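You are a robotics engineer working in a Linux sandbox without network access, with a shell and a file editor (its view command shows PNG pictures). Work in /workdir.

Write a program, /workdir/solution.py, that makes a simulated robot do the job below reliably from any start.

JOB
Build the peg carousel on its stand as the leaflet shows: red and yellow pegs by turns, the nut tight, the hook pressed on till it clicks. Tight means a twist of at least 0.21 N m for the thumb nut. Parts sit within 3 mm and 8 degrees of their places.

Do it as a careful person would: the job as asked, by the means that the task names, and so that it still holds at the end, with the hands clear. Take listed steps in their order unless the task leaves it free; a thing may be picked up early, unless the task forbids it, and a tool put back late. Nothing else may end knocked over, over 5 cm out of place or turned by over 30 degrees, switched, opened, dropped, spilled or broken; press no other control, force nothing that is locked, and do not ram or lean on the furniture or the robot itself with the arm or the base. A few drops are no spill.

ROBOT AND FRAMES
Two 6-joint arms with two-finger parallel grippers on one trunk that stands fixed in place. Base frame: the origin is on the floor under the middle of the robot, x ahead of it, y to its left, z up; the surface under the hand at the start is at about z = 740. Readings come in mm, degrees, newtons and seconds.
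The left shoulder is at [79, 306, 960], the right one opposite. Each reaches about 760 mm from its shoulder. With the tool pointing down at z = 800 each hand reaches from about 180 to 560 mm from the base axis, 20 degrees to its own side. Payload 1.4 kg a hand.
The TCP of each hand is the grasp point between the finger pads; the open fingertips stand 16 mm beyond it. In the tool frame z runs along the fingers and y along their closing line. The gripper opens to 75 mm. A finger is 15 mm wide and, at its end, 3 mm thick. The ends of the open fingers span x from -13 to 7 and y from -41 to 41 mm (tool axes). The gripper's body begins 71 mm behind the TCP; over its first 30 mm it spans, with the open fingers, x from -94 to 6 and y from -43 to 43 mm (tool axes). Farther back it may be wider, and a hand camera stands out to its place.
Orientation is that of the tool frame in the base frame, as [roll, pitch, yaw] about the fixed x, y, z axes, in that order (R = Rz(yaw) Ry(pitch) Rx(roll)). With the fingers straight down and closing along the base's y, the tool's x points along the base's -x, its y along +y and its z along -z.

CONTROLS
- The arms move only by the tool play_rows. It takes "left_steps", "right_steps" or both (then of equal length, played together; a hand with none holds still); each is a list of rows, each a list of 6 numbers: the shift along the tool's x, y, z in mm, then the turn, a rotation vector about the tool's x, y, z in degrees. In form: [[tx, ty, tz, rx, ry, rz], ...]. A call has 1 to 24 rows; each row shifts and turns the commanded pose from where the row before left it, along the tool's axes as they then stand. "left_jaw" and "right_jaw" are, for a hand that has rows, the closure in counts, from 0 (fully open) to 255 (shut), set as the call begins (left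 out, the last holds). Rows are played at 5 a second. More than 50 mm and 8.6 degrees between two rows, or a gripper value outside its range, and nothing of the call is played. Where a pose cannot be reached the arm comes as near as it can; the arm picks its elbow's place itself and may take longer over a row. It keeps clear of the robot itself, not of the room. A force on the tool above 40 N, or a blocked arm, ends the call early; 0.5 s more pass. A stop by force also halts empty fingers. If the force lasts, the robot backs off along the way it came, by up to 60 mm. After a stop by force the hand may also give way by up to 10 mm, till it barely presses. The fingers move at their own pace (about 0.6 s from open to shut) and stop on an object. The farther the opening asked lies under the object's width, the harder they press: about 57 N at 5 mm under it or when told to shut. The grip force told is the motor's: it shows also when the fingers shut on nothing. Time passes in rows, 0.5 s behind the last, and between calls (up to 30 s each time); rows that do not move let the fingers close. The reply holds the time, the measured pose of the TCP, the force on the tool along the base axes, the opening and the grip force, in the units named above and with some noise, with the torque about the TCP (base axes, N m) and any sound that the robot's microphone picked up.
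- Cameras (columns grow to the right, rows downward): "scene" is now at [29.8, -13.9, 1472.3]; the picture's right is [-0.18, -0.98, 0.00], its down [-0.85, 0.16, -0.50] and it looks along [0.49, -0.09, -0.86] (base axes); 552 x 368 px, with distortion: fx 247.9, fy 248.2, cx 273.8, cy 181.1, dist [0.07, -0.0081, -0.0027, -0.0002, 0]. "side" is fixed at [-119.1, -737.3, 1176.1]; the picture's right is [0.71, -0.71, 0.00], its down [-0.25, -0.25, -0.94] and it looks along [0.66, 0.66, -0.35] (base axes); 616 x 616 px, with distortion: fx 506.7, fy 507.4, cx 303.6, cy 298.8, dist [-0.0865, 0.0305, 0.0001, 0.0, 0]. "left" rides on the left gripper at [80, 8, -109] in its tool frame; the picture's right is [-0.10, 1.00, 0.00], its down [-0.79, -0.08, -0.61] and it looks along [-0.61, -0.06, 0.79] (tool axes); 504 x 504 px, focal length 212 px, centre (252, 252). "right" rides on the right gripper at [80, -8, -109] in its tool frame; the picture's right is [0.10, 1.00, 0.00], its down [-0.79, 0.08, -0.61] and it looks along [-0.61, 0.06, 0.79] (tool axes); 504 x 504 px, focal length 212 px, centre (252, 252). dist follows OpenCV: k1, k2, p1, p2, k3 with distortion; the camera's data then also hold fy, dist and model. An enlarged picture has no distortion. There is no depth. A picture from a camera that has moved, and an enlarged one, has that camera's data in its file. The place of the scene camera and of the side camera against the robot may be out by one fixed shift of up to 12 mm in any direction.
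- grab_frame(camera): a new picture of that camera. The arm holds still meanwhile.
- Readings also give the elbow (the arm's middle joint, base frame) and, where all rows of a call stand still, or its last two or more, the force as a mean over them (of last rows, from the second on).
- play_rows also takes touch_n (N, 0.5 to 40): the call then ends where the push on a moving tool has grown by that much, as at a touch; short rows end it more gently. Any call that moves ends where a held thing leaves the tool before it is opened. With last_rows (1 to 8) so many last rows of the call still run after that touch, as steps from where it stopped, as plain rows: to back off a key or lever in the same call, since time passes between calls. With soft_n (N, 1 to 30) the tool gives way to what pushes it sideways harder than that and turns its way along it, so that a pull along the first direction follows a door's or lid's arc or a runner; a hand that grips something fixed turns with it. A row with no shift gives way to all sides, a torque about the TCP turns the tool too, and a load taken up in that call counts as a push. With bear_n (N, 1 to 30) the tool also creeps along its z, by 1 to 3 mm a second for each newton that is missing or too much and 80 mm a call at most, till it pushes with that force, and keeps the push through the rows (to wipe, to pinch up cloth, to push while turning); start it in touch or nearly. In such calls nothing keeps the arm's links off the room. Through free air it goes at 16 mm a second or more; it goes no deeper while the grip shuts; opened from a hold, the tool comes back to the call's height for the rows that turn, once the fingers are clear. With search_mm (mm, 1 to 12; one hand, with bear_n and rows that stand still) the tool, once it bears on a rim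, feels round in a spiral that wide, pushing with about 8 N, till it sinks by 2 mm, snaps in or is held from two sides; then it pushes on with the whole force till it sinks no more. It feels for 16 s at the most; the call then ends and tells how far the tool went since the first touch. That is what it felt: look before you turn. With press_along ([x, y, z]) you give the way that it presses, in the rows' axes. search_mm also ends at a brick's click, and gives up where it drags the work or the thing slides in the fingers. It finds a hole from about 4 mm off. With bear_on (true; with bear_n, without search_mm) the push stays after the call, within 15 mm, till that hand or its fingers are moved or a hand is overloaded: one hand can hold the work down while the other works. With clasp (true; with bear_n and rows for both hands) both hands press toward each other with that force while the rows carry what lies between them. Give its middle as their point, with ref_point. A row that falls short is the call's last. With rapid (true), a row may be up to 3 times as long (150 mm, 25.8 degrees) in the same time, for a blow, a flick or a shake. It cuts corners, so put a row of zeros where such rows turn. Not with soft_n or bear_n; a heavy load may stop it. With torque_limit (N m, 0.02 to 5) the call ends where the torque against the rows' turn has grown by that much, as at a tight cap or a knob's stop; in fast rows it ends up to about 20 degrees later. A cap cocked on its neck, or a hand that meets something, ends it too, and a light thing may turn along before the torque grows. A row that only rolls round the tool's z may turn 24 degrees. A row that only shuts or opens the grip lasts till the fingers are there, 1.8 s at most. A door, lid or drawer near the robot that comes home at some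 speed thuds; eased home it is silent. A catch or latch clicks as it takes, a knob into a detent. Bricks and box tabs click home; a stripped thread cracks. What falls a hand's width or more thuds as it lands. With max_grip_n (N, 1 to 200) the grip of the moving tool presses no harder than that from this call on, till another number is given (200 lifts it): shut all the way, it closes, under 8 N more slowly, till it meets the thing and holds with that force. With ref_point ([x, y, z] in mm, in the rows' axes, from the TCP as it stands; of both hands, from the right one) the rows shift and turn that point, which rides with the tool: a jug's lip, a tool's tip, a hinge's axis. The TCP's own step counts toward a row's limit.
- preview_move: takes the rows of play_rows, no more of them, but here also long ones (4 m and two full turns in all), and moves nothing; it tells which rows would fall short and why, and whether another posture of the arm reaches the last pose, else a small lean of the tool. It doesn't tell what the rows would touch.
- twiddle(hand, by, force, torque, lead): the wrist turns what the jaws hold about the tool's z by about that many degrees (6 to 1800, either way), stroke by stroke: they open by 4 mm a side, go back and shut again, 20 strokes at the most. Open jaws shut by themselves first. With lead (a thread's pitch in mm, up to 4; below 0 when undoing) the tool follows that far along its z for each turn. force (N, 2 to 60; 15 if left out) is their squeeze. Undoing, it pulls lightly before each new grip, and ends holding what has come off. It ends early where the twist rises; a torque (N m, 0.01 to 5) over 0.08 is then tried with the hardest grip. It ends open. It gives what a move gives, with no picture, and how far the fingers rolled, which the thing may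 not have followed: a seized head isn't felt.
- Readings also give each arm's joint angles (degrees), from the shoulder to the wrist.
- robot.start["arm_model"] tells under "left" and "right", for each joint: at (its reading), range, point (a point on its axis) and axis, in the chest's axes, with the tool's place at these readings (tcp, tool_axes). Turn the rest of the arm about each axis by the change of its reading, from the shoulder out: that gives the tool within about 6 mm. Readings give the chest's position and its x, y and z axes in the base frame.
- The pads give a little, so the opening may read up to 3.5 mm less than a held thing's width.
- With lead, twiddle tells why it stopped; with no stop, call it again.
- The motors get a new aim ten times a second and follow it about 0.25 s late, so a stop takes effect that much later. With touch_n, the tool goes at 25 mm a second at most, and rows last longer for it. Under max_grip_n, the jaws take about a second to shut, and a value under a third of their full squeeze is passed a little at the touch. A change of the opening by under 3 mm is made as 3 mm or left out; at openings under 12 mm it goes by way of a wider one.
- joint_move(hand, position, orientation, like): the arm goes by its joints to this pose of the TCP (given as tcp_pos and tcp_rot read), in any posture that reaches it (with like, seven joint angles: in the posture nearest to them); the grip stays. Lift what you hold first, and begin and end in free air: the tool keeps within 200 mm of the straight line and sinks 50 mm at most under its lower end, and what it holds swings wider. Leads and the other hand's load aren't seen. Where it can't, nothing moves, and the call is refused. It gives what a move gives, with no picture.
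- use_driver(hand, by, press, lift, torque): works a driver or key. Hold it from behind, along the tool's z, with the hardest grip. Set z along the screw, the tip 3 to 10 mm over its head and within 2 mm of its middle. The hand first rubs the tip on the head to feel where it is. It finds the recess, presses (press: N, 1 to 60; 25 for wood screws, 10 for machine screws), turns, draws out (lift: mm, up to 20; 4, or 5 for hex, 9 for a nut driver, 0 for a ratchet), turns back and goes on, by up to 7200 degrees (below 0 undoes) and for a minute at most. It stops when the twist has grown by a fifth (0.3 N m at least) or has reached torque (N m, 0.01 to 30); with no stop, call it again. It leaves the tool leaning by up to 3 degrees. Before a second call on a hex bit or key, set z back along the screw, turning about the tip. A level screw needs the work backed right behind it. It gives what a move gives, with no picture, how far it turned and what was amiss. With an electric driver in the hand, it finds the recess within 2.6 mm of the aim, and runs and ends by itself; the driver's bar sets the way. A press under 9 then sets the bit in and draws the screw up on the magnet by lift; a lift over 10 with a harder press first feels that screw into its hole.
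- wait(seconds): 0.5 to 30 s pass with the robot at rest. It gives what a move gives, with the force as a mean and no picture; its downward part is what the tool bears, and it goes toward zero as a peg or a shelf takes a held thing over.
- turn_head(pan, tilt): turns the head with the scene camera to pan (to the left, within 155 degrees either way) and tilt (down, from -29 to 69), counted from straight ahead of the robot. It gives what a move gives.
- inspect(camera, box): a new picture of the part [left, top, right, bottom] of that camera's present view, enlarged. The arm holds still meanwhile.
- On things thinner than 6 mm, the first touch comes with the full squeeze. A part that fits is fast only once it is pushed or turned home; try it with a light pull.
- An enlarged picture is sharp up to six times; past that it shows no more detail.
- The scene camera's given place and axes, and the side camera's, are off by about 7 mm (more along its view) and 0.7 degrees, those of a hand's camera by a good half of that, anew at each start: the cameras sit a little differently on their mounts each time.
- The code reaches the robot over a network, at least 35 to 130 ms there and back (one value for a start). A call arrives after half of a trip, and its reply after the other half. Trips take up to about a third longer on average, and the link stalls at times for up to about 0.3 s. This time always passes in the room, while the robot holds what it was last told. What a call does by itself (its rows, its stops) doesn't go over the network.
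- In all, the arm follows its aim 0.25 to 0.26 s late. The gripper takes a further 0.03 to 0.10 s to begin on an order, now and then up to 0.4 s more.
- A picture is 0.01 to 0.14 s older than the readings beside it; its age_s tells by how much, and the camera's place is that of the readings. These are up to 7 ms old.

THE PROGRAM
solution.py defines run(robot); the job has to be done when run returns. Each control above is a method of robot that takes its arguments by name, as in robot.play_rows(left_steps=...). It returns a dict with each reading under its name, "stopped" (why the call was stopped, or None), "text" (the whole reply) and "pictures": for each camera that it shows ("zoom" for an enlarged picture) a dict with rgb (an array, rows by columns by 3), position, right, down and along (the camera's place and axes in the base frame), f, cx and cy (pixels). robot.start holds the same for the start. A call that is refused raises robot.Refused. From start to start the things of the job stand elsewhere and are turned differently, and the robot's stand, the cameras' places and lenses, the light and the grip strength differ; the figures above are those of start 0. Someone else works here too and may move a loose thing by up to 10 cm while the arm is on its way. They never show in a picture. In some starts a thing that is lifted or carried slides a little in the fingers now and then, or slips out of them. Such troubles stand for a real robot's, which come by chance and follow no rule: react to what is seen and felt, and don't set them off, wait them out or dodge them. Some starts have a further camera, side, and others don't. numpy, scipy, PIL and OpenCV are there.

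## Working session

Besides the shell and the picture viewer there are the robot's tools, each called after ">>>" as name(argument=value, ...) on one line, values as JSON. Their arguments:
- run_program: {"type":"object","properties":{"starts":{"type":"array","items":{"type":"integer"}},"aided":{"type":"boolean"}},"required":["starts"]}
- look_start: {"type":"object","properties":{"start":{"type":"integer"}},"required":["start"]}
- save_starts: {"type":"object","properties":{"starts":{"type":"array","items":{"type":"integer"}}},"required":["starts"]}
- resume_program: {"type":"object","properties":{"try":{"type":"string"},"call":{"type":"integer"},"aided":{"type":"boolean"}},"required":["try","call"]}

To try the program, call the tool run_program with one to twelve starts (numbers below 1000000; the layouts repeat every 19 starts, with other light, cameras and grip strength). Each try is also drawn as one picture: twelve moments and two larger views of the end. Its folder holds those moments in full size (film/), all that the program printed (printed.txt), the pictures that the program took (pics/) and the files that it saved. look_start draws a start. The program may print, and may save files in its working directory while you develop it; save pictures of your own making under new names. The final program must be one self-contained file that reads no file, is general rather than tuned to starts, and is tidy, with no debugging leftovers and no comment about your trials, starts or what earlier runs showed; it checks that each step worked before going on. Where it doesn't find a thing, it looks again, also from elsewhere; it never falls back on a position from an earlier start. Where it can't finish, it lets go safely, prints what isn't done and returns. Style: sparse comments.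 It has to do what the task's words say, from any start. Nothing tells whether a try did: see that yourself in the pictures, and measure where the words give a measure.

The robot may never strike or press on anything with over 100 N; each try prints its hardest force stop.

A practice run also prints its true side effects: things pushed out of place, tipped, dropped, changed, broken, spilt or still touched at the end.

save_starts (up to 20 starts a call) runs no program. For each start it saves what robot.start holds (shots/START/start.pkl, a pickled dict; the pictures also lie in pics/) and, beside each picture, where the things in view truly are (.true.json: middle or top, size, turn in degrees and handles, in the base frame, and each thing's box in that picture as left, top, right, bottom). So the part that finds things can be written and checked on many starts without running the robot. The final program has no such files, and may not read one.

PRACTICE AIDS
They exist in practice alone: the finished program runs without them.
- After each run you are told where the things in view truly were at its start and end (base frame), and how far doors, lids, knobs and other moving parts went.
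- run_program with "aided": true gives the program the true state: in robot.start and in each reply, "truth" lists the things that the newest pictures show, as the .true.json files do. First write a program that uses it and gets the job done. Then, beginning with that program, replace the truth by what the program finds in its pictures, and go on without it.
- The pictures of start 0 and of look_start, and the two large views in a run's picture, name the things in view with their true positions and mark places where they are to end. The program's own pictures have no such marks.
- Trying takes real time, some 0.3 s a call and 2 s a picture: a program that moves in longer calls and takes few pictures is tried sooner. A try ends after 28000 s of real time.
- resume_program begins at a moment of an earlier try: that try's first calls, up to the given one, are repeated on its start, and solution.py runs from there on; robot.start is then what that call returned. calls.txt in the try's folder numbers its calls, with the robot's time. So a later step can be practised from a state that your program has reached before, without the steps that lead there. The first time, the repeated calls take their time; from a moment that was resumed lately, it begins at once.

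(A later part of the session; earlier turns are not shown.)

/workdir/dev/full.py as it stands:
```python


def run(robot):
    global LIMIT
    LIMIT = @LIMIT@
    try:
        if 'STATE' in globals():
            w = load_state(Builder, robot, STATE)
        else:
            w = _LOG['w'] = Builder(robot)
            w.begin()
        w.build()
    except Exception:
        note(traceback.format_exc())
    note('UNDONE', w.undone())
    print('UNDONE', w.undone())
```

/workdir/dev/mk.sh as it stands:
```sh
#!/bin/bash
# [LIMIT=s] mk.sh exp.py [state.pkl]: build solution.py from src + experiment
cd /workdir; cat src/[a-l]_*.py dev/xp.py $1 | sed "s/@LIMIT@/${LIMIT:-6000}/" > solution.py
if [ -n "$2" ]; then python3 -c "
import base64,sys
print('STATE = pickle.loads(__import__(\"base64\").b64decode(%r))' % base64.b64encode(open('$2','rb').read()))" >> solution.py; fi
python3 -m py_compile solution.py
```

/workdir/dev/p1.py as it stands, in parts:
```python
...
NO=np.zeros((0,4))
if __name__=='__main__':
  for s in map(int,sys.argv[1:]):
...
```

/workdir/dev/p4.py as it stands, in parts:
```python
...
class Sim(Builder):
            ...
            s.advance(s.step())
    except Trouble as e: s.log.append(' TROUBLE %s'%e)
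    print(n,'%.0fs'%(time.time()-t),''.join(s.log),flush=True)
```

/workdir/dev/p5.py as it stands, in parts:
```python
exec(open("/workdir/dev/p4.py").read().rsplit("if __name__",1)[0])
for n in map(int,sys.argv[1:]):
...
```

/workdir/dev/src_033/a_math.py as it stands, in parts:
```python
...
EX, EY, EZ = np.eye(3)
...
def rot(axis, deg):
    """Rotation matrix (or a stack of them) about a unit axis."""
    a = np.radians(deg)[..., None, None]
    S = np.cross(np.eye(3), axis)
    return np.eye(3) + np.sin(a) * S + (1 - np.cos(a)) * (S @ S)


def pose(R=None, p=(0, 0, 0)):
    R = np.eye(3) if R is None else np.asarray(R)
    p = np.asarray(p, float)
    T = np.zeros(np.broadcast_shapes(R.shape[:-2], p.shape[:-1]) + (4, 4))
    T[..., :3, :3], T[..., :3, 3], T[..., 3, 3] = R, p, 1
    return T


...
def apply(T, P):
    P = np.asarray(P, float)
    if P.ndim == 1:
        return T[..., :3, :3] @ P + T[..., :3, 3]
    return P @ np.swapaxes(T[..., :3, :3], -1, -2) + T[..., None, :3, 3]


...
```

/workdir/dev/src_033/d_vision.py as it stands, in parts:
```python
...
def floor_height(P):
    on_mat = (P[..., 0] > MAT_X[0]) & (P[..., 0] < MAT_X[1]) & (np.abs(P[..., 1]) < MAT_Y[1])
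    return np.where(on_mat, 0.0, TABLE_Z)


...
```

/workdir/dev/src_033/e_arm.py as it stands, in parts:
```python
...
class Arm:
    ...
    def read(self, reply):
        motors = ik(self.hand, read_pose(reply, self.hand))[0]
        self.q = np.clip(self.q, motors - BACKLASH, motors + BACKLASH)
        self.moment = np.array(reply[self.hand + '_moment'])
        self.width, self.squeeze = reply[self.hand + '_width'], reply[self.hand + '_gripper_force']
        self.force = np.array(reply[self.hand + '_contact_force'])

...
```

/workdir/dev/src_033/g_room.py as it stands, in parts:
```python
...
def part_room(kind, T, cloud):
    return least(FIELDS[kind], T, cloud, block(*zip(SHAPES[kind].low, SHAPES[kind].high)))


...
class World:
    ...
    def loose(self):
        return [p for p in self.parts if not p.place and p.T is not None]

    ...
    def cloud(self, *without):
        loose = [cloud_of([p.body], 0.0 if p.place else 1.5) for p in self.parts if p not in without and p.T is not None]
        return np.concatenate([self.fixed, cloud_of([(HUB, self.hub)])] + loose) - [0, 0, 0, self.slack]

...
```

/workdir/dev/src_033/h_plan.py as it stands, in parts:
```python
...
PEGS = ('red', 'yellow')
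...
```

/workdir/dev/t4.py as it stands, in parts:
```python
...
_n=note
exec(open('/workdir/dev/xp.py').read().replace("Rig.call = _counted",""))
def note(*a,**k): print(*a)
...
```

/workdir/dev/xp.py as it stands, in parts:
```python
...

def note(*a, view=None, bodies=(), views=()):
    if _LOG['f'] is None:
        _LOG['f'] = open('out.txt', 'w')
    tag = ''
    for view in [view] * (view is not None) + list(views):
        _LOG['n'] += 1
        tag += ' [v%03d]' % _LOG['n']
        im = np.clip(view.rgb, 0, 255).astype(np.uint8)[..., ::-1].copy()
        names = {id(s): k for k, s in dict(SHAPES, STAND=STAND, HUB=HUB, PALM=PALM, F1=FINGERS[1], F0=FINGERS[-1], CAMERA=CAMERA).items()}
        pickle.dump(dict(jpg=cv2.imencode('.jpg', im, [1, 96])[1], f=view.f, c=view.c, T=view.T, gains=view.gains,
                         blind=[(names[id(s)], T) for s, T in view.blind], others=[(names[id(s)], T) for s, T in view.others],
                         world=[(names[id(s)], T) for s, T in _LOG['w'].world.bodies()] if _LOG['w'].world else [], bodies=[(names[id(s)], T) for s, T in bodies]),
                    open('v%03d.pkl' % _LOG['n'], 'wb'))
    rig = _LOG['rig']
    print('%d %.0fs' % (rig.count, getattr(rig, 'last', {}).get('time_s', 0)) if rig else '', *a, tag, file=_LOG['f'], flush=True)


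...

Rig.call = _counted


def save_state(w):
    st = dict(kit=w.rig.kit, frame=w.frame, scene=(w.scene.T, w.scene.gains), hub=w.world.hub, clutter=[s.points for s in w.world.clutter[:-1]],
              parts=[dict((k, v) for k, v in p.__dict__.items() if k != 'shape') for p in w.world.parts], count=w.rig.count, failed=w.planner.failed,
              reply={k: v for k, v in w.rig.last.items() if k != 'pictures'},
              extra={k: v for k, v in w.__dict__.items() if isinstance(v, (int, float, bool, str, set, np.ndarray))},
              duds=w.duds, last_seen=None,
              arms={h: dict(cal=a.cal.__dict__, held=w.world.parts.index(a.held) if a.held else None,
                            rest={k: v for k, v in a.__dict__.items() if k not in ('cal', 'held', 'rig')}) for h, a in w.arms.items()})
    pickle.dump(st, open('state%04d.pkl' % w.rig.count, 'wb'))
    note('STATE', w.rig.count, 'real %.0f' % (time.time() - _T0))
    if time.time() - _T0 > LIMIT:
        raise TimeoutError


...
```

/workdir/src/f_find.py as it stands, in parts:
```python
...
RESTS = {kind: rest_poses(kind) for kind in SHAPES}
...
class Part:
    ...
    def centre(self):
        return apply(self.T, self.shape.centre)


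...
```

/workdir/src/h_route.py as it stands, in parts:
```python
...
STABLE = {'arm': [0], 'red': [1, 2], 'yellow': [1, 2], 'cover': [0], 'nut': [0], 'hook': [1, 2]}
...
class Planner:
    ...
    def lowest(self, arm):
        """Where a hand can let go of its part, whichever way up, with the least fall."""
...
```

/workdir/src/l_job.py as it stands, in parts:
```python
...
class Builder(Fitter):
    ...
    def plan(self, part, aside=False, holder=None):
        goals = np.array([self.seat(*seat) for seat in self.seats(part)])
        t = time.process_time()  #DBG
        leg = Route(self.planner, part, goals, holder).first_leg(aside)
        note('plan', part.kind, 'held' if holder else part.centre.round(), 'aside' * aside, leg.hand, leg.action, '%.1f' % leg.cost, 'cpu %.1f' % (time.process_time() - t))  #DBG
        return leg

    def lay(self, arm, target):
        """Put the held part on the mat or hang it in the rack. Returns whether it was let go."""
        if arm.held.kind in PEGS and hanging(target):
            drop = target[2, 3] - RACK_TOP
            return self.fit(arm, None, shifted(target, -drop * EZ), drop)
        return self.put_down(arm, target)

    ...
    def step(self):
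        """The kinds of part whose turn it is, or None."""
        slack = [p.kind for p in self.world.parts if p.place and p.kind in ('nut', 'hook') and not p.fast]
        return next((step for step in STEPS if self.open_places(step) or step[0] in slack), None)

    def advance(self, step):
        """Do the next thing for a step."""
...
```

```bash
cd /workdir; cat dev/p1.py | head -30; cat > dev/p7.py <<'EOF'
# offline fuzz: whole-job plans on shuffled layouts
import traceback
exec(open('/workdir/dev/p4.py').read().split("if __name__")[0].replace("def note","def _n2"))
exec(open('/workdir/dev/xp.py').read().replace("Rig.call = _counted","").split("def save_state")[0])
def note(*a,**k): pass
def one(seed):
    rng=np.random.default_rng(seed);n=seed%19
    s=Sim(n);s.rescues=s.streak=0;s.planner.rng=rng;w=s.world
    for p in w.parts: p.shaky=False
    moved=[]
    for p in rng.permutation(np.array(w.parts,object))[:4]:
        for _ in range(50):
            rest=RESTS[p.kind][rng.choice(STABLE[p.kind]+([0] if p.kind in PEGS else [1,2,3] if p.kind=='arm' else []))][0]
            xy=p.centre[:2]+rng.uniform(-70,70,2)
            T=pose(rot(EZ,rng.uniform(0,360)),[*xy,0])@rest
            P=apply(T,p.shape.corners)
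            if (floor_height(P)==0).all() and part_room(p.kind,T[None],w.cloud(p))[0]>2:
                p.T=p.lay=T;moved.append(p.kind[:3]);break
    t=time.time()
    s.peek=lambda spot:None
    for _ in range(45):
        try:
            w.slack=0
            if not s.step(): break
            s.advance(s.step())
        except Trouble as e:
            s.log.append(' TROUBLE %s'%e)
            held=[a for a in s.arms.values() if a.held]
            if not held: 
                s.log.append(str([(p.kind,p.centre.round().tolist(),p.T[2,:3].round(1).tolist()) for p in w.loose() if p.kind in s.step()]));break
            for a in held:
                try:
                    leg=s.plan(a.held,True,a);s.lay(a,leg.target if leg.action=='stop' else s.planner.lowest(a))
                except Exception: s.log.append(traceback.format_exc());return s,t,moved
        except Exception: s.log.append(traceback.format_exc());break
    return s,t,moved
for seed in range(int(sys.argv[1]),int(sys.argv[2])):
    s,t,moved=one(seed)
    print(seed,'L%d'%(seed%19),'OK' if not s.step() else 'FAIL','%.0fs'%(time.time()-t),moved,''.join(s.log),flush=True)
EOF
export OMP_NUM_THREADS=1; timeout 400 python dev/p7.py 0 2 | cut -c1-600
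```

```text
import time;t=time.time()
exec(open('/workdir/dev/lib.py').read());print('load',time.time()-t,{k:len(g.T) for k,g in GRASPS.items()},{k:len(SKINS[s]) for k,s in SHAPES.items()},len(SKINS[STAND]))
class FA:
    def __init__(s,h,K): s.h=h;s.K=K
    def joints(s,T): return ik(s.h,s.K@T)
def world(s):
    K,parts,cl=pickle.load(open('/workdir/dev/worlds.pkl','rb'))[s];K=pose(None,[*HUBS[s],749])
    w=World(K,[Solid(c,PLAIN) for c in cl]);w.parts=[Part(*p[:2]) for p in parts]
    class R: arms={h:FA(h,K) for h in HANDS}
    return w,Planner(R.arms,w)
NO=np.zeros((0,4))
if __name__=='__main__':
  for s in map(int,sys.argv[1:]):
    w,P=world(s);out=[];t=time.time();G={}
    for p in w.parts:
        c=P.costs(p,p.T[None],30,ghosts=NO)[0]+GRASPS[p.kind].cost
        if p.kind not in G: G[p.kind]=np.array([P.costs(p,X[:1] if p.kind in('cover','nut') and 0 else X,HOVER[p.kind]).min(0) for X in PLACES[p.kind].values()])
        d=(G[p.kind]+c).min((1,2))
        out.append(f'{p.kind[:3]} {c.min():.1f}:'+','.join('%.0f'%x if x<99 else '-' for x in d))
    print(s,'%.1fs'%(time.time()-t),' | '.join(out))Traceback (most recent call last):
  File "/workdir/dev/p7.py", line 3, in <module>
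    exec(open('/workdir/dev/p4.py').read().split("if __name__")[0].replace("def note","def _n2"))
    ~~~~^^^^^^^^^^^^^^^^^^^^^^^^^^^^^^^^^^^^^^^^^^^^^^^^^^^^^^^^^^^^^^^^^^^^^^^^^^^^^^^^^^^^^^^^^
  File "<string>", line 2
    exec(open('/workdir/dev/p1.py').read().split("
                                                 ^
SyntaxError: unterminated string literal (detected at line 2)
```

```bash
cd /workdir; sed -i "3s/.*/exec(open('\/workdir\/dev\/p4.py').read().split('\\\\nif __name__')[0])/; 4d" dev/p7.py; head -5 dev/p7.py; export OMP_NUM_THREADS=1; timeout 500 python dev/p7.py 0 2 | cut -c1-600
```

```text
# offline fuzz: whole-job plans on shuffled layouts
import traceback
exec(open('/workdir/dev/p4.py').read().split('\nif __name__')[0])
def note(*a,**k): pass
def one(seed):
load 3.818812370300293 {'arm': 10278, 'red': 1969, 'cover': 2565, 'nut': 4992, 'hook': 4932, 'yellow': 1969} {'arm': 586, 'red': 464, 'yellow': 464, 'cover': 978, 'nut': 247, 'hook': 739} 5303
0 L0 OK 125s ['red', 'arm', 'red', 'arm']  |yelR2.8H |yelR3.2H |yelR3.5H |nutR4.8S |armL4.4S |armR1.5F1 |armR3.4F11 |armL3.2F3 |armL3.6PF9 |armL2.5S |armR0.3F7 |armL3.5PF5 |covR2.1F0 |nutR2.2F0 |hooR1.5F0 |yelR0.5F7 |redR0.7F5 |yelR2.0F3 |yelR2.7F11 |redR1.5F9 |DRAGred |redR7.1PPS |redR3.6PF1
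1 L1 OK 55s ['hoo', 'arm', 'yel', 'arm']  |armL4.1PF11 |yelR3.0S |armL3.0S |armR1.2F1 |armL2.7S |armR0.4F9 |armL3.9PF3 |armL4.8?F5 |armL5.5?PF7 |covR1.0F0 |nutR2.0F0 |hooR3.3PF0 |yelR1.1F3 |redR0.6F5 |redR0.6F9 |yelR1.1F7 |yelR2.8F11 |redR6.0PPPF1
```

```bash
cd /workdir; LIMIT=7000 dev/mk.sh dev/full.py; rm -rf dev/src_034; cp -r src dev/src_034; export OMP_NUM_THREADS=1; nohup nice -n 19 python dev/p7.py 2 120 > dev/fuzz1.txt 2>&1 &
sleep 12
```

```text
(no output)
```

>>> run_program(starts=[128,95,77,80,84,85,88,89,91,92,112,106])

```text
start 128: the program ran to its end; ended at 2171 s after 1350 calls; force stops 0; side effects: none; picture: runs/034_start128/film.png
truly, at the start (base frame, mm): carousel arm middle [425.0, 216.0, 763.0], turned -90.0 degrees; carousel arm middle [499.0, 263.0, 760.0], turned 111.0 degrees; carousel arm middle [566.0, 76.0, 755.0], turned -21.0 degrees; carousel arm middle [563.0, 216.0, 763.0], turned -90.0 degrees; carousel arm middle [609.0, 216.0, 763.0], turned -90.0 degrees; carousel arm middle [711.0, 178.0, 759.0], turned -109.0 degrees; hub cover middle [675.0, -337.0, 757.0], turned 167.0 degrees; red hanging peg middle [504.0, -163.0, 781.0], turned 48.0 degrees; red hanging peg middle [535.0, -319.0, 781.0], turned -147.0 degrees; red hanging peg middle [505.0, -370.0, 787.0], turned -90.0 degrees; yellow hanging peg middle [460.0, -256.0, 781.0], turned 106.0 degrees; yellow hanging peg middle [376.0, -322.0, 758.0], turned -180.0 degrees; yellow hanging peg middle [464.0, -359.0, 781.0], turned -103.0 degrees; thumb nut middle [643.0, -216.0, 754.0], turned -58.0 degrees; swivel hook middle [628.0, -156.0, 756.0], turned -153.0 degrees
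truly, at the end (base frame, mm): carousel arm middle [630.0, -13.0, 811.0], turned 28.0 degrees; carousel arm middle [562.0, 28.0, 811.0], turned 88.0 degrees; carousel arm middle [626.0, -92.0, 811.0], turned -32.0 degrees; carousel arm middle [491.0, -87.0, 811.0], turned -152.0 degrees; carousel arm middle [493.0, -8.0, 811.0], turned 147.0 degrees; carousel arm middle [558.0, -129.0, 811.0], turned -91.0 degrees; hub cover middle [560.0, -51.0, 830.0], turned -45.0 degrees; red hanging peg middle [455.0, 15.0, 800.0], turned -32.0 degrees; red hanging peg middle [556.0, -174.0, 800.0], turned 89.0 degrees; red hanging peg middle [669.0, 7.0, 800.0], turned -153.0 degrees; yellow hanging peg middle [665.0, -116.0, 800.0], turned -33.0 degrees; yellow hanging peg middle [563.0, 73.0, 800.0], turned 88.0 degrees; yellow hanging peg middle [451.0, -109.0, 800.0], turned -151.0 degrees; thumb nut middle [560.0, -50.0, 843.0], turned -100.0 degrees; swivel hook middle [560.0, -50.0, 891.0], turned -30.0 degrees
UNDONE []

start 95: the program ran to its end; ended at 2945 s after 1889 calls; force stops 0; side effects: none; picture: runs/034_start95/film.png
truly, at the start (base frame, mm): carousel arm middle [470.0, 165.0, 755.0], turned 10.0 degrees; carousel arm middle [483.0, 28.0, 755.0], turned -145.0 degrees; carousel arm middle [469.0, 256.0, 755.0], turned -5.0 degrees; carousel arm middle [563.0, 166.0, 763.0], turned -90.0 degrees; carousel arm middle [645.0, 45.0, 755.0], turned 10.0 degrees; carousel arm middle [703.0, 194.0, 759.0], turned 171.0 degrees; hub cover middle [656.0, -406.0, 757.0], turned 117.0 degrees; red hanging peg middle [484.0, -290.0, 786.0], turned 47.0 degrees; red hanging peg middle [505.0, -370.0, 787.0], turned -90.0 degrees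; red hanging peg middle [538.0, -471.0, 781.0], turned 113.0 degrees; yellow hanging peg middle [435.0, -320.0, 787.0], turned -90.0 degrees; yellow hanging peg middle [415.0, -414.0, 786.0], turned -43.0 degrees; yellow hanging peg middle [433.0, -481.0, 781.0], turned -95.0 degrees; thumb nut middle [618.0, -190.0, 754.0], turned 139.0 degrees; swivel hook middle [580.0, -300.0, 789.0], turned -90.0 degrees
truly, at the end (base frame, mm): carousel arm middle [562.0, -179.0, 811.0], turned -88.0 degrees; carousel arm middle [627.0, -60.0, 811.0], turned 30.0 degrees; carousel arm middle [628.0, -139.0, 811.0], turned -30.0 degrees; carousel arm middle [492.0, -141.0, 811.0], turned -149.0 degrees; carousel arm middle [556.0, -21.0, 811.0], turned 93.0 degrees; carousel arm middle [491.0, -62.0, 811.0], turned 151.0 degrees; hub cover middle [560.0, -100.0, 830.0], turned -144.0 degrees; red hanging peg middle [564.0, -223.0, 800.0], turned 92.0 degrees; red hanging peg middle [666.0, -38.0, 800.0], turned -149.0 degrees; red hanging peg middle [451.0, -40.0, 800.0], turned 151.0 degrees; yellow hanging peg middle [666.0, -162.0, 800.0], turned -30.0 degrees; yellow hanging peg middle [553.0, 24.0, 800.0], turned -86.0 degrees; yellow hanging peg middle [453.0, -164.0, 800.0], turned 32.0 degrees; thumb nut middle [559.0, -100.0, 843.0], turned 135.0 degrees; swivel hook middle [559.0, -100.0, 891.0], turned -148.0 degrees
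UNDONE []

start 77: the program ran to its end; ended at 2289 s after 1426 calls; force stops 0; side effects: none; picture: runs/034_start77/film.png
truly, at the start (base frame, mm): carousel arm middle [375.0, 166.0, 763.0], turned -90.0 degrees; carousel arm middle [507.0, 264.0, 755.0], turned 80.0 degrees; carousel arm middle [428.0, 28.0, 755.0], turned 158.0 degrees; carousel arm middle [604.0, 32.0, 755.0], turned 108.0 degrees; carousel arm middle [559.0, 166.0, 763.0], turned -90.0 degrees; carousel arm middle [633.0, 169.0, 762.0], turned -120.0 degrees; hub cover middle [653.0, -416.0, 757.0], turned 11.0 degrees; red hanging peg middle [480.0, -263.0, 781.0], turned -1.0 degrees; red hanging peg middle [505.0, -351.0, 781.0], turned 27.0 degrees; red hanging peg middle [514.0, -432.0, 781.0], turned -90.0 degrees; yellow hanging peg middle [439.0, -238.0, 781.0], turned 43.0 degrees; yellow hanging peg middle [360.0, -375.0, 781.0], turned -81.0 degrees; yellow hanging peg middle [358.0, -413.0, 781.0], turned -159.0 degrees; thumb nut middle [588.0, -279.0, 754.0], turned -133.0 degrees; swivel hook middle [569.0, -199.0, 756.0], turned -168.0 degrees; carousel hub middle [510.0, -100.0, 828.0], turned -90.0 degrees
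truly, at the end (base frame, mm): carousel arm middle [578.0, -60.0, 811.0], turned 31.0 degrees; carousel arm middle [441.0, -137.0, 811.0], turned -151.0 degrees; carousel arm middle [577.0, -140.0, 811.0], turned -31.0 degrees; carousel arm middle [511.0, -21.0, 811.0], turned 89.0 degrees; carousel arm middle [508.0, -179.0, 811.0], turned -91.0 degrees; carousel arm middle [442.0, -60.0, 811.0], turned 150.0 degrees; hub cover middle [510.0, -100.0, 830.0], turned -77.0 degrees; red hanging peg middle [616.0, -38.0, 800.0], turned -149.0 degrees; red hanging peg middle [508.0, -224.0, 800.0], turned 89.0 degrees; red hanging peg middle [404.0, -37.0, 800.0], turned -30.0 degrees; yellow hanging peg middle [401.0, -160.0, 800.0], turned 29.0 degrees; yellow hanging peg middle [512.0, 24.0, 800.0], turned -91.0 degrees; yellow hanging peg middle [616.0, -163.0, 800.0], turned 149.0 degrees; thumb nut middle [510.0, -100.0, 843.0], turned -135.0 degrees; swivel hook middle [510.0, -100.0, 891.0], turned 129.0 degrees
UNDONE []

start 80: the program ran to its end; ended at 2044 s after 1338 calls; force stops 0; side effects: none; picture: runs/034_start80/film.png
truly, at the start (base frame, mm): carousel arm middle [388.0, 225.0, 755.0], turned -98.0 degrees; carousel arm middle [642.0, 404.0, 752.0], turned -3.0 degrees; carousel arm middle [436.0, 184.0, 755.0], turned 91.0 degrees; carousel arm middle [605.0, 161.0, 755.0], turned 63.0 degrees; carousel arm middle [504.0, 364.0, 762.0], turned -57.0 degrees; carousel arm middle [386.0, 408.0, 755.0], turned 178.0 degrees; hub cover middle [565.0, -266.0, 757.0], turned 50.0 degrees; red hanging peg middle [494.0, -148.0, 781.0], turned -29.0 degrees; red hanging peg middle [455.0, -220.0, 787.0], turned -90.0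 degrees; red hanging peg middle [455.0, -270.0, 787.0], turned -90.0 degrees; yellow hanging peg middle [400.0, -184.0, 786.0], turned 90.0 degrees; yellow hanging peg middle [385.0, -220.0, 787.0], turned -90.0 degrees; yellow hanging peg middle [370.0, -333.0, 781.0], turned -99.0 degrees; thumb nut middle [569.0, -40.0, 754.0], turned 88.0 degrees; swivel hook middle [530.0, -94.0, 756.0], turned -66.0 degrees
truly, at the end (base frame, mm): carousel arm middle [577.0, 9.0, 811.0], turned -31.0 degrees; carousel arm middle [443.0, 90.0, 811.0], turned 149.0 degrees; carousel arm middle [507.0, -28.0, 811.0], turned -92.0 degrees; carousel arm middle [442.0, 12.0, 811.0], turned -150.0 degrees; carousel arm middle [511.0, 129.0, 811.0], turned 90.0 degrees; carousel arm middle [579.0, 88.0, 811.0], turned 30.0 degrees; hub cover middle [511.0, 50.0, 830.0], turned 37.0 degrees; red hanging peg middle [505.0, -73.0, 800.0], turned 88.0 degrees; red hanging peg middle [618.0, 111.0, 800.0], turned -151.0 degrees; red hanging peg middle [404.0, 112.0, 800.0], turned -31.0 degrees; yellow hanging peg middle [511.0, 173.0, 800.0], turned 89.0 degrees; yellow hanging peg middle [616.0, -14.0, 800.0], turned -35.0 degrees; yellow hanging peg middle [403.0, -11.0, 800.0], turned -150.0 degrees; thumb nut middle [510.0, 50.0, 843.0], turned 56.0 degrees; swivel hook middle [510.0, 50.0, 891.0], turned -31.0 degrees
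UNDONE []

start 84: the program ran to its end; ended at 1854 s after 1147 calls; force stops 0; side effects: none; picture: runs/034_start84/film.png
truly, at the start (base frame, mm): carousel arm middle [535.0, 1.0, 755.0], turned -123.0 degrees; carousel arm middle [444.0, 144.0, 763.0], turned -10.0 degrees; carousel arm middle [406.0, 71.0, 755.0], turned -7.0 degrees; carousel arm middle [433.0, 277.0, 753.0], turned 29.0 degrees; carousel arm middle [559.0, 166.0, 763.0], turned -90.0 degrees; carousel arm middle [639.0, 31.0, 755.0], turned -87.0 degrees; hub cover middle [685.0, -369.0, 753.0], turned 87.0 degrees; red hanging peg middle [422.0, -306.0, 781.0], turned 58.0 degrees; red hanging peg middle [468.0, -366.0, 786.0], turned 90.0 degrees; red hanging peg middle [423.0, -478.0, 781.0], turned 128.0 degrees; yellow hanging peg middle [381.0, -275.0, 781.0], turned 73.0 degrees; yellow hanging peg middle [385.0, -370.0, 787.0], turned -90.0 degrees; yellow hanging peg middle [385.0, -420.0, 787.0], turned -90.0 degrees; thumb nut middle [548.0, -275.0, 754.0], turned -100.0 degrees; swivel hook middle [510.0, -328.0, 756.0], turned 16.0 degrees; carousel hub middle [510.0, -100.0, 828.0], turned -90.0 degrees
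truly, at the end (base frame, mm): carousel arm middle [577.0, -142.0, 811.0], turned -32.0 degrees; carousel arm middle [441.0, -138.0, 811.0], turned -151.0 degrees; carousel arm middle [579.0, -62.0, 811.0], turned 29.0 degrees; carousel arm middle [508.0, -179.0, 811.0], turned -91.0 degrees; carousel arm middle [513.0, -22.0, 811.0], turned 87.0 degrees; carousel arm middle [444.0, -58.0, 811.0], turned 147.0 degrees; hub cover middle [510.0, -100.0, 830.0], turned 135.0 degrees; red hanging peg middle [508.0, -223.0, 800.0], turned 90.0 degrees; red hanging peg middle [618.0, -41.0, 800.0], turned -152.0 degrees; red hanging peg middle [407.0, -33.0, 800.0], turned 147.0 degrees; yellow hanging peg middle [615.0, -165.0, 800.0], turned -33.0 degrees; yellow hanging peg middle [401.0, -159.0, 800.0], turned -151.0 degrees; yellow hanging peg middle [517.0, 23.0, 800.0], turned -93.0 degrees; thumb nut middle [510.0, -100.0, 843.0], turned -74.0 degrees; swivel hook middle [510.0, -100.0, 891.0], turned 90.0 degrees
UNDONE []

start 85: the program ran to its end; ended at 1872 s after 1295 calls; force stops 0; side effects: none; picture: runs/034_start85/film.png
truly, at the start (base frame, mm): carousel arm middle [425.0, 266.0, 763.0], turned -90.0 degrees; carousel arm middle [489.0, 262.0, 763.0], turned 101.0 degrees; carousel arm middle [671.0, 133.0, 755.0], turned 86.0 degrees; carousel arm middle [577.0, 374.0, 755.0], turned 60.0 degrees; carousel arm middle [709.0, 291.0, 752.0], turned -27.0 degrees; carousel arm middle [526.0, 130.0, 755.0], turned 173.0 degrees; hub cover middle [678.0, -295.0, 757.0], turned 2.0 degrees; red hanging peg middle [485.0, -189.0, 787.0], turned 125.0 degrees; red hanging peg middle [548.0, -282.0, 781.0], turned -167.0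 degrees; red hanging peg middle [545.0, -344.0, 781.0], turned 131.0 degrees; yellow hanging peg middle [466.0, -238.0, 781.0], turned -157.0 degrees; yellow hanging peg middle [378.0, -286.0, 781.0], turned -176.0 degrees; yellow hanging peg middle [405.0, -372.0, 781.0], turned -142.0 degrees; thumb nut middle [650.0, -200.0, 754.0], turned -90.0 degrees; swivel hook middle [570.0, -117.0, 756.0], turned -54.0 degrees; carousel hub middle [560.0, 0.0, 828.0], turned -90.0 degrees
truly, at the end (base frame, mm): carousel arm middle [627.0, -42.0, 811.0], turned -32.0 degrees; carousel arm middle [629.0, 37.0, 811.0], turned 28.0 degrees; carousel arm middle [493.0, 41.0, 811.0], turned 149.0 degrees; carousel arm middle [491.0, -37.0, 811.0], turned -151.0 degrees; carousel arm middle [558.0, -79.0, 811.0], turned -92.0 degrees; carousel arm middle [560.0, 79.0, 811.0], turned 91.0 degrees; hub cover middle [559.0, -1.0, 830.0], turned 127.0 degrees; red hanging peg middle [669.0, 58.0, 800.0], turned 29.0 degrees; red hanging peg middle [557.0, -124.0, 800.0], turned -92.0 degrees; red hanging peg middle [455.0, 64.0, 800.0], turned 149.0 degrees; yellow hanging peg middle [560.0, 124.0, 800.0], turned -90.0 degrees; yellow hanging peg middle [452.0, -59.0, 800.0], turned -152.0 degrees; yellow hanging peg middle [665.0, -66.0, 800.0], turned -33.0 degrees; thumb nut middle [560.0, 0.0, 843.0], turned -66.0 degrees; swivel hook middle [560.0, 0.0, 891.0], turned 88.0 degrees
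UNDONE []

start 88: the program ran to its end; ended at 1950 s after 1326 calls; force stops 0; side effects: none; picture: runs/034_start88/film.png
truly, at the start (base frame, mm): carousel arm middle [425.0, 266.0, 763.0], turned -90.0 degrees; carousel arm middle [471.0, 266.0, 763.0], turned -90.0 degrees; carousel arm middle [539.0, 160.0, 755.0], turned -70.0 degrees; carousel arm middle [657.0, 119.0, 755.0], turned 133.0 degrees; carousel arm middle [588.0, 361.0, 755.0], turned 19.0 degrees; carousel arm middle [720.0, 285.0, 752.0], turned 70.0 degrees; hub cover middle [793.0, -302.0, 748.0], turned 47.0 degrees; red hanging peg middle [503.0, -170.0, 781.0], turned 170.0 degrees; red hanging peg middle [460.0, -267.0, 781.0], turned -90.0 degrees; red hanging peg middle [526.0, -363.0, 781.0], turned -175.0 degrees; yellow hanging peg middle [428.0, -155.0, 781.0], turned 104.0 degrees; yellow hanging peg middle [391.0, -277.0, 781.0], turned -111.0 degrees; yellow hanging peg middle [434.0, -368.0, 781.0], turned 99.0 degrees; thumb nut middle [595.0, -120.0, 754.0], turned -119.0 degrees; swivel hook middle [559.0, -197.0, 757.0], turned 159.0 degrees; carousel hub middle [560.0, 0.0, 828.0], turned -90.0 degrees
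truly, at the end (base frame, mm): carousel arm middle [627.0, -42.0, 811.0], turned -32.0 degrees; carousel arm middle [562.0, 79.0, 811.0], turned 88.0 degrees; carousel arm middle [629.0, 37.0, 811.0], turned 28.0 degrees; carousel arm middle [492.0, 41.0, 811.0], turned 149.0 degrees; carousel arm middle [557.0, -79.0, 811.0], turned -92.0 degrees; carousel arm middle [491.0, -39.0, 811.0], turned -150.0 degrees; hub cover middle [560.0, 0.0, 830.0], turned -77.0 degrees; red hanging peg middle [454.0, 63.0, 800.0], turned 149.0 degrees; red hanging peg middle [555.0, -125.0, 800.0], turned -92.0 degrees; red hanging peg middle [669.0, 58.0, 800.0], turned -152.0 degrees; yellow hanging peg middle [564.0, 123.0, 800.0], turned 86.0 degrees; yellow hanging peg middle [452.0, -61.0, 800.0], turned -151.0 degrees; yellow hanging peg middle [666.0, -66.0, 800.0], turned -31.0 degrees; thumb nut middle [560.0, 0.0, 843.0], turned -161.0 degrees; swivel hook middle [560.0, 0.0, 891.0], turned 148.0 degrees
UNDONE []

start 89: the program ran to its end; ended at 1680 s after 1083 calls; force stops 0; side effects: none; picture: runs/034_start89/film.png
truly, at the start (base frame, mm): carousel arm middle [442.0, 217.0, 755.0], turned 88.0 degrees; carousel arm middle [380.0, 428.0, 755.0], turned 36.0 degrees; carousel arm middle [618.0, 362.0, 760.0], turned 6.0 degrees; carousel arm middle [515.0, 412.0, 760.0], turned 82.0 degrees; carousel arm middle [547.0, 250.0, 755.0], turned 35.0 degrees; carousel arm middle [643.0, 284.0, 755.0], turned -88.0 degrees; hub cover middle [621.0, -214.0, 757.0], turned -44.0 degrees; red hanging peg middle [455.0, -120.0, 787.0], turned -90.0 degrees; red hanging peg middle [479.0, -155.0, 781.0], turned 80.0 degrees; red hanging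 peg middle [467.0, -210.0, 757.0], turned -88.0 degrees; yellow hanging peg middle [366.0, -74.0, 781.0], turned -30.0 degrees; yellow hanging peg middle [333.0, -184.0, 781.0], turned 5.0 degrees; yellow hanging peg middle [429.0, -215.0, 781.0], turned -73.0 degrees; thumb nut middle [566.0, -4.0, 754.0], turned 94.0 degrees; swivel hook middle [504.0, -99.0, 756.0], turned -53.0 degrees; carousel hub middle [510.0, 100.0, 828.0], turned -90.0 degrees
truly, at the end (base frame, mm): carousel arm middle [577.0, 59.0, 811.0], turned -30.0 degrees; carousel arm middle [509.0, 21.0, 811.0], turned -90.0 degrees; carousel arm middle [441.0, 62.0, 811.0], turned -150.0 degrees; carousel arm middle [512.0, 178.0, 811.0], turned 89.0 degrees; carousel arm middle [578.0, 139.0, 811.0], turned 31.0 degrees; carousel arm middle [443.0, 141.0, 811.0], turned 149.0 degrees; hub cover middle [510.0, 100.0, 830.0], turned 130.0 degrees; red hanging peg middle [510.0, -24.0, 800.0], turned -91.0 degrees; red hanging peg middle [404.0, 165.0, 800.0], turned 149.0 degrees; red hanging peg middle [616.0, 163.0, 800.0], turned 31.0 degrees; yellow hanging peg middle [513.0, 223.0, 800.0], turned -91.0 degrees; yellow hanging peg middle [403.0, 39.0, 800.0], turned 30.0 degrees; yellow hanging peg middle [616.0, 37.0, 800.0], turned -32.0 degrees; thumb nut middle [510.0, 100.0, 843.0], turned 141.0 degrees; swivel hook middle [510.0, 100.0, 891.0], turned -33.0 degrees
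UNDONE []

start 91: the program ran to its end; ended at 1898 s after 1166 calls; force stops 0; side effects: none; picture: runs/034_start91/film.png
truly, at the start (base frame, mm): carousel arm middle [374.0, 311.0, 755.0], turned -178.0 degrees; carousel arm middle [378.0, 415.0, 763.0], turned -89.0 degrees; carousel arm middle [467.0, 416.0, 763.0], turned -90.0 degrees; carousel arm middle [519.0, 304.0, 755.0], turned 152.0 degrees; carousel arm middle [546.0, 448.0, 763.0], turned -80.0 degrees; carousel arm middle [632.0, 450.0, 758.0], turned 132.0 degrees; hub cover middle [743.0, -130.0, 748.0], turned 72.0 degrees; red hanging peg middle [466.0, -16.0, 781.0], turned 10.0 degrees; red hanging peg middle [506.0, -147.0, 781.0], turned 54.0 degrees; red hanging peg middle [455.0, -170.0, 787.0], turned -90.0 degrees; yellow hanging peg middle [365.0, -26.0, 781.0], turned -56.0 degrees; yellow hanging peg middle [336.0, -100.0, 781.0], turned -15.0 degrees; yellow hanging peg middle [421.0, -208.0, 781.0], turned -89.0 degrees; thumb nut middle [586.0, -68.0, 754.0], turned -124.0 degrees; swivel hook middle [560.0, 52.0, 756.0], turned 97.0 degrees; carousel hub middle [510.0, 150.0, 828.0], turned -90.0 degrees
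truly, at the end (base frame, mm): carousel arm middle [577.0, 109.0, 811.0], turned -31.0 degrees; carousel arm middle [511.0, 228.0, 811.0], turned 90.0 degrees; carousel arm middle [509.0, 71.0, 811.0], turned -90.0 degrees; carousel arm middle [578.0, 188.0, 811.0], turned 30.0 degrees; carousel arm middle [443.0, 190.0, 811.0], turned 149.0 degrees; carousel arm middle [442.0, 111.0, 811.0], turned -150.0 degrees; hub cover middle [510.0, 150.0, 830.0], turned 68.0 degrees; red hanging peg middle [404.0, 213.0, 800.0], turned 149.0 degrees; red hanging peg middle [509.0, 26.0, 800.0], turned 90.0 degrees; red hanging peg middle [617.0, 211.0, 800.0], turned -150.0 degrees; yellow hanging peg middle [616.0, 87.0, 800.0], turned 150.0 degrees; yellow hanging peg middle [403.0, 89.0, 800.0], turned 30.0 degrees; yellow hanging peg middle [512.0, 273.0, 800.0], turned -91.0 degrees; thumb nut middle [510.0, 150.0, 843.0], turned -151.0 degrees; swivel hook middle [510.0, 150.0, 891.0], turned 167.0 degrees
UNDONE []

start 92: the program ran to its end; ended at 1934 s after 1243 calls; force stops 0; side effects: none; picture: runs/034_start92/film.png
truly, at the start (base frame, mm): carousel arm middle [521.0, 160.0, 755.0], turned 6.0 degrees; carousel arm middle [425.0, 249.0, 762.0], turned 145.0 degrees; carousel arm middle [646.0, 121.0, 755.0], turned -74.0 degrees; carousel arm middle [473.0, 366.0, 755.0], turned -177.0 degrees; carousel arm middle [566.0, 253.0, 763.0], turned 30.0 degrees; carousel arm middle [671.0, 320.0, 762.0], turned -93.0 degrees; hub cover middle [635.0, -300.0, 757.0], turned -90.0 degrees; red hanging peg middle [489.0, -149.0, 781.0], turned -17.0 degrees; red hanging peg middle [537.0, -264.0, 781.0], turned -23.0 degrees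; red hanging peg middle [554.0, -353.0, 781.0], turned -63.0 degrees; yellow hanging peg middle [458.0, -231.0, 781.0], turned 9.0 degrees; yellow hanging peg middle [392.0, -247.0, 781.0], turned -67.0 degrees; yellow hanging peg middle [435.0, -320.0, 787.0], turned -90.0 degrees; thumb nut middle [650.0, -200.0, 754.0], turned -90.0 degrees; swivel hook middle [630.0, -107.0, 756.0], turned 166.0 degrees; carousel hub middle [560.0, 0.0, 828.0], turned -90.0 degrees
truly, at the end (base frame, mm): carousel arm middle [627.0, -40.0, 811.0], turned -30.0 degrees; carousel arm middle [561.0, 78.0, 811.0], turned 90.0 degrees; carousel arm middle [491.0, -38.0, 811.0], turned -150.0 degrees; carousel arm middle [628.0, 39.0, 811.0], turned 30.0 degrees; carousel arm middle [559.0, -79.0, 811.0], turned -91.0 degrees; carousel arm middle [493.0, 40.0, 811.0], turned 150.0 degrees; hub cover middle [560.0, 0.0, 830.0], turned -75.0 degrees; red hanging peg middle [559.0, -124.0, 800.0], turned -91.0 degrees; red hanging peg middle [666.0, 62.0, 800.0], turned 31.0 degrees; red hanging peg middle [454.0, 63.0, 800.0], turned -31.0 degrees; yellow hanging peg middle [561.0, 124.0, 800.0], turned 89.0 degrees; yellow hanging peg middle [453.0, -61.0, 800.0], turned 30.0 degrees; yellow hanging peg middle [666.0, -64.0, 800.0], turned -30.0 degrees; thumb nut middle [560.0, 0.0, 843.0], turned -137.0 degrees; swivel hook middle [560.0, 0.0, 891.0], turned 149.0 degrees
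UNDONE []

start 112: the program ran to its end; ended at 1623 s after 1006 calls; force stops 0; side effects: none; picture: runs/034_start112/film.png
truly, at the start (base frame, mm): carousel arm middle [275.0, 516.0, 763.0], turned -90.0 degrees; carousel arm middle [366.0, 388.0, 755.0], turned 32.0 degrees; carousel arm middle [367.0, 516.0, 763.0], turned -90.0 degrees; carousel arm middle [524.0, 518.0, 754.0], turned -17.0 degrees; carousel arm middle [447.0, 622.0, 755.0], turned 11.0 degrees; carousel arm middle [483.0, 413.0, 755.0], turned 106.0 degrees; hub cover middle [673.0, 0.0, 748.0], turned 19.0 degrees; red hanging peg middle [331.0, 26.0, 757.0], turned -173.0 degrees; red hanging peg middle [410.0, -49.0, 781.0], turned -59.0 degrees; red hanging peg middle [355.0, -70.0, 787.0], turned -90.0 degrees; yellow hanging peg middle [260.0, 69.0, 781.0], turned 176.0 degrees; yellow hanging peg middle [242.0, -23.0, 781.0], turned -163.0 degrees; yellow hanging peg middle [266.0, -106.0, 786.0], turned -48.0 degrees; thumb nut middle [494.0, 108.0, 754.0], turned -59.0 degrees; swivel hook middle [428.0, 145.0, 756.0], turned 112.0 degrees; carousel hub middle [410.0, 250.0, 828.0], turned -90.0 degrees
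truly, at the end (base frame, mm): carousel arm middle [411.0, 328.0, 811.0], turned 89.0 degrees; carousel arm middle [478.0, 210.0, 811.0], turned -30.0 degrees; carousel arm middle [409.0, 171.0, 811.0], turned -90.0 degrees; carousel arm middle [342.0, 211.0, 811.0], turned -150.0 degrees; carousel arm middle [342.0, 289.0, 811.0], turned 150.0 degrees; carousel arm middle [478.0, 289.0, 811.0], turned 30.0 degrees; hub cover middle [410.0, 250.0, 830.0], turned 60.0 degrees; red hanging peg middle [303.0, 312.0, 800.0], turned -30.0 degrees; red hanging peg middle [517.0, 311.0, 800.0], turned 29.0 degrees; red hanging peg middle [409.0, 127.0, 800.0], turned -90.0 degrees; yellow hanging peg middle [412.0, 374.0, 800.0], turned -91.0 degrees; yellow hanging peg middle [303.0, 188.0, 800.0], turned -151.0 degrees; yellow hanging peg middle [516.0, 188.0, 800.0], turned 150.0 degrees; thumb nut middle [410.0, 250.0, 843.0], turned 20.0 degrees; swivel hook middle [410.0, 250.0, 891.0], turned 149.0 degrees
UNDONE []

start 106: the program ran to its end; ended at 2078 s after 1381 calls; force stops 0; side effects: none; picture: runs/034_start106/film.png
truly, at the start (base frame, mm): carousel arm middle [464.0, 186.0, 755.0], turned -161.0 degrees; carousel arm middle [421.0, 316.0, 763.0], turned -90.0 degrees; carousel arm middle [467.0, 316.0, 763.0], turned -90.0 degrees; carousel arm middle [513.0, 316.0, 763.0], turned -90.0 degrees; carousel arm middle [612.0, 165.0, 755.0], turned -10.0 degrees; carousel arm middle [641.0, 322.0, 750.0], turned -179.0 degrees; hub cover middle [640.0, -265.0, 757.0], turned 86.0 degrees; red hanging peg middle [511.0, -80.0, 781.0], turned -161.0 degrees; red hanging peg middle [492.0, -233.0, 781.0], turned -106.0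 degrees; red hanging peg middle [455.0, -270.0, 787.0], turned -90.0 degrees; yellow hanging peg middle [370.0, -73.0, 781.0], turned -156.0 degrees; yellow hanging peg middle [383.0, -224.0, 757.0], turned -98.0 degrees; yellow hanging peg middle [385.0, -270.0, 787.0], turned -90.0 degrees; thumb nut middle [612.0, -94.0, 754.0], turned -139.0 degrees; swivel hook middle [560.0, -173.0, 756.0], turned 75.0 degrees; carousel hub middle [510.0, 50.0, 828.0], turned -90.0 degrees
truly, at the end (base frame, mm): carousel arm middle [579.0, 87.0, 811.0], turned 28.0 degrees; carousel arm middle [512.0, 129.0, 811.0], turned 88.0 degrees; carousel arm middle [442.0, 91.0, 811.0], turned 149.0 degrees; carousel arm middle [440.0, 13.0, 811.0], turned -151.0 degrees; carousel arm middle [577.0, 9.0, 811.0], turned -32.0 degrees; carousel arm middle [507.0, -29.0, 811.0], turned -92.0 degrees; hub cover middle [510.0, 50.0, 830.0], turned -20.0 degrees; red hanging peg middle [404.0, 113.0, 800.0], turned -31.0 degrees; red hanging peg middle [506.0, -73.0, 800.0], turned -92.0 degrees; red hanging peg middle [618.0, 109.0, 800.0], turned -152.0 degrees; yellow hanging peg middle [401.0, -9.0, 800.0], turned -152.0 degrees; yellow hanging peg middle [615.0, -15.0, 800.0], turned -32.0 degrees; yellow hanging peg middle [514.0, 173.0, 800.0], turned 88.0 degrees; thumb nut middle [510.0, 50.0, 843.0], turned -112.0 degrees; swivel hook middle [510.0, 50.0, 891.0], turned 148.0 degrees
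UNDONE []
```

```bash
cd /workdir; for d in runs/034_*; do echo "== $d"; grep -E "TROUBLE|!!" $d/out.txt | grep -v "heard: snap'\]" | cut -c1-120 | head -14; done; echo; pgrep -f p7.py; grep -c OK dev/fuzz1.txt; grep -E "FAIL|TROUBLE|Traceback|Error" dev/fuzz1.txt | cut -c1-420
```

```text
== runs/034_start106
1285 1939s TROUBLE no free way  
== runs/034_start112
738 1190s TROUBLE a red does not sit  
== runs/034_start128
== runs/034_start77
329 560s TROUBLE a arm does not sit  
352 614s TROUBLE a arm is not where it was  
531 834s TROUBLE a arm does not go in  
558 896s TROUBLE a arm is not where it was  
== runs/034_start80
== runs/034_start84
46 94s TROUBLE the fingers do not get round a red  
== runs/034_start85
130 238s TROUBLE the fingers do not get round a arm  
== runs/034_start88
== runs/034_start89
246 384s TROUBLE a arm does not go in  
== runs/034_start91
== runs/034_start92
346 588s TROUBLE the fingers do not get round a arm  
820 1290s !! play_rows stopped in row 4 (right hand): the held thing left the tool; the commanded pose is now the measur
823 1293s TROUBLE a hook slipped out  
== runs/034_start95
1251 1972s !! play_rows stopped in row 1 (left hand): the arm was blocked; the commanded pose is now the measured one []
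1253 1974s TROUBLE the left hand stopped short: stopped in row 1 (left hand): the arm was blocked; the commanded pose is
1373 2145s !! play_rows stopped in row 3 (left hand): the arm was blocked; the commanded pose is now the measured one []
1375 2147s TROUBLE the left hand stopped short: stopped in row 3 (left hand): the arm was blocked; the commanded pose is
1437 2244s !! play_rows stopped in row 1 (left hand): the arm was blocked; the commanded pose is now the measured one []
1439 2246s TROUBLE the left hand stopped short: stopped in row 1 (left hand): the arm was blocked; the commanded pose is

4195
23
6 L6 FAIL 809s ['yel', 'arm', 'nut', 'arm']  |armL3.2S |armL1.2F11 |armL2.2F1 |armL0.8F3 |armL3.9PF9 |armL4.8PF7 |armL6.1?PPF5 |covR0.9F0 |DRAGnut |DRAGnut |DRAGnut TROUBLE a nut is out of reach[('nut', [5.0, -41.0, 5.0], [0.0, 0.0, 1.0])]
13 L13 FAIL 866s ['nut', 'hoo', 'red', 'yel']  |redR8.4S |armL0.9F1 |armL1.4F11 |armL1.2F3 |armL1.9F9 |armL3.8S |armL0.4F5 |armL5.0?S |armL0.4F7 |covR0.9F0 |DRAGnut TROUBLE a nut is out of reach[('nut', [26.0, -40.0, 5.0], [0.0, 0.0, 1.0])]
```

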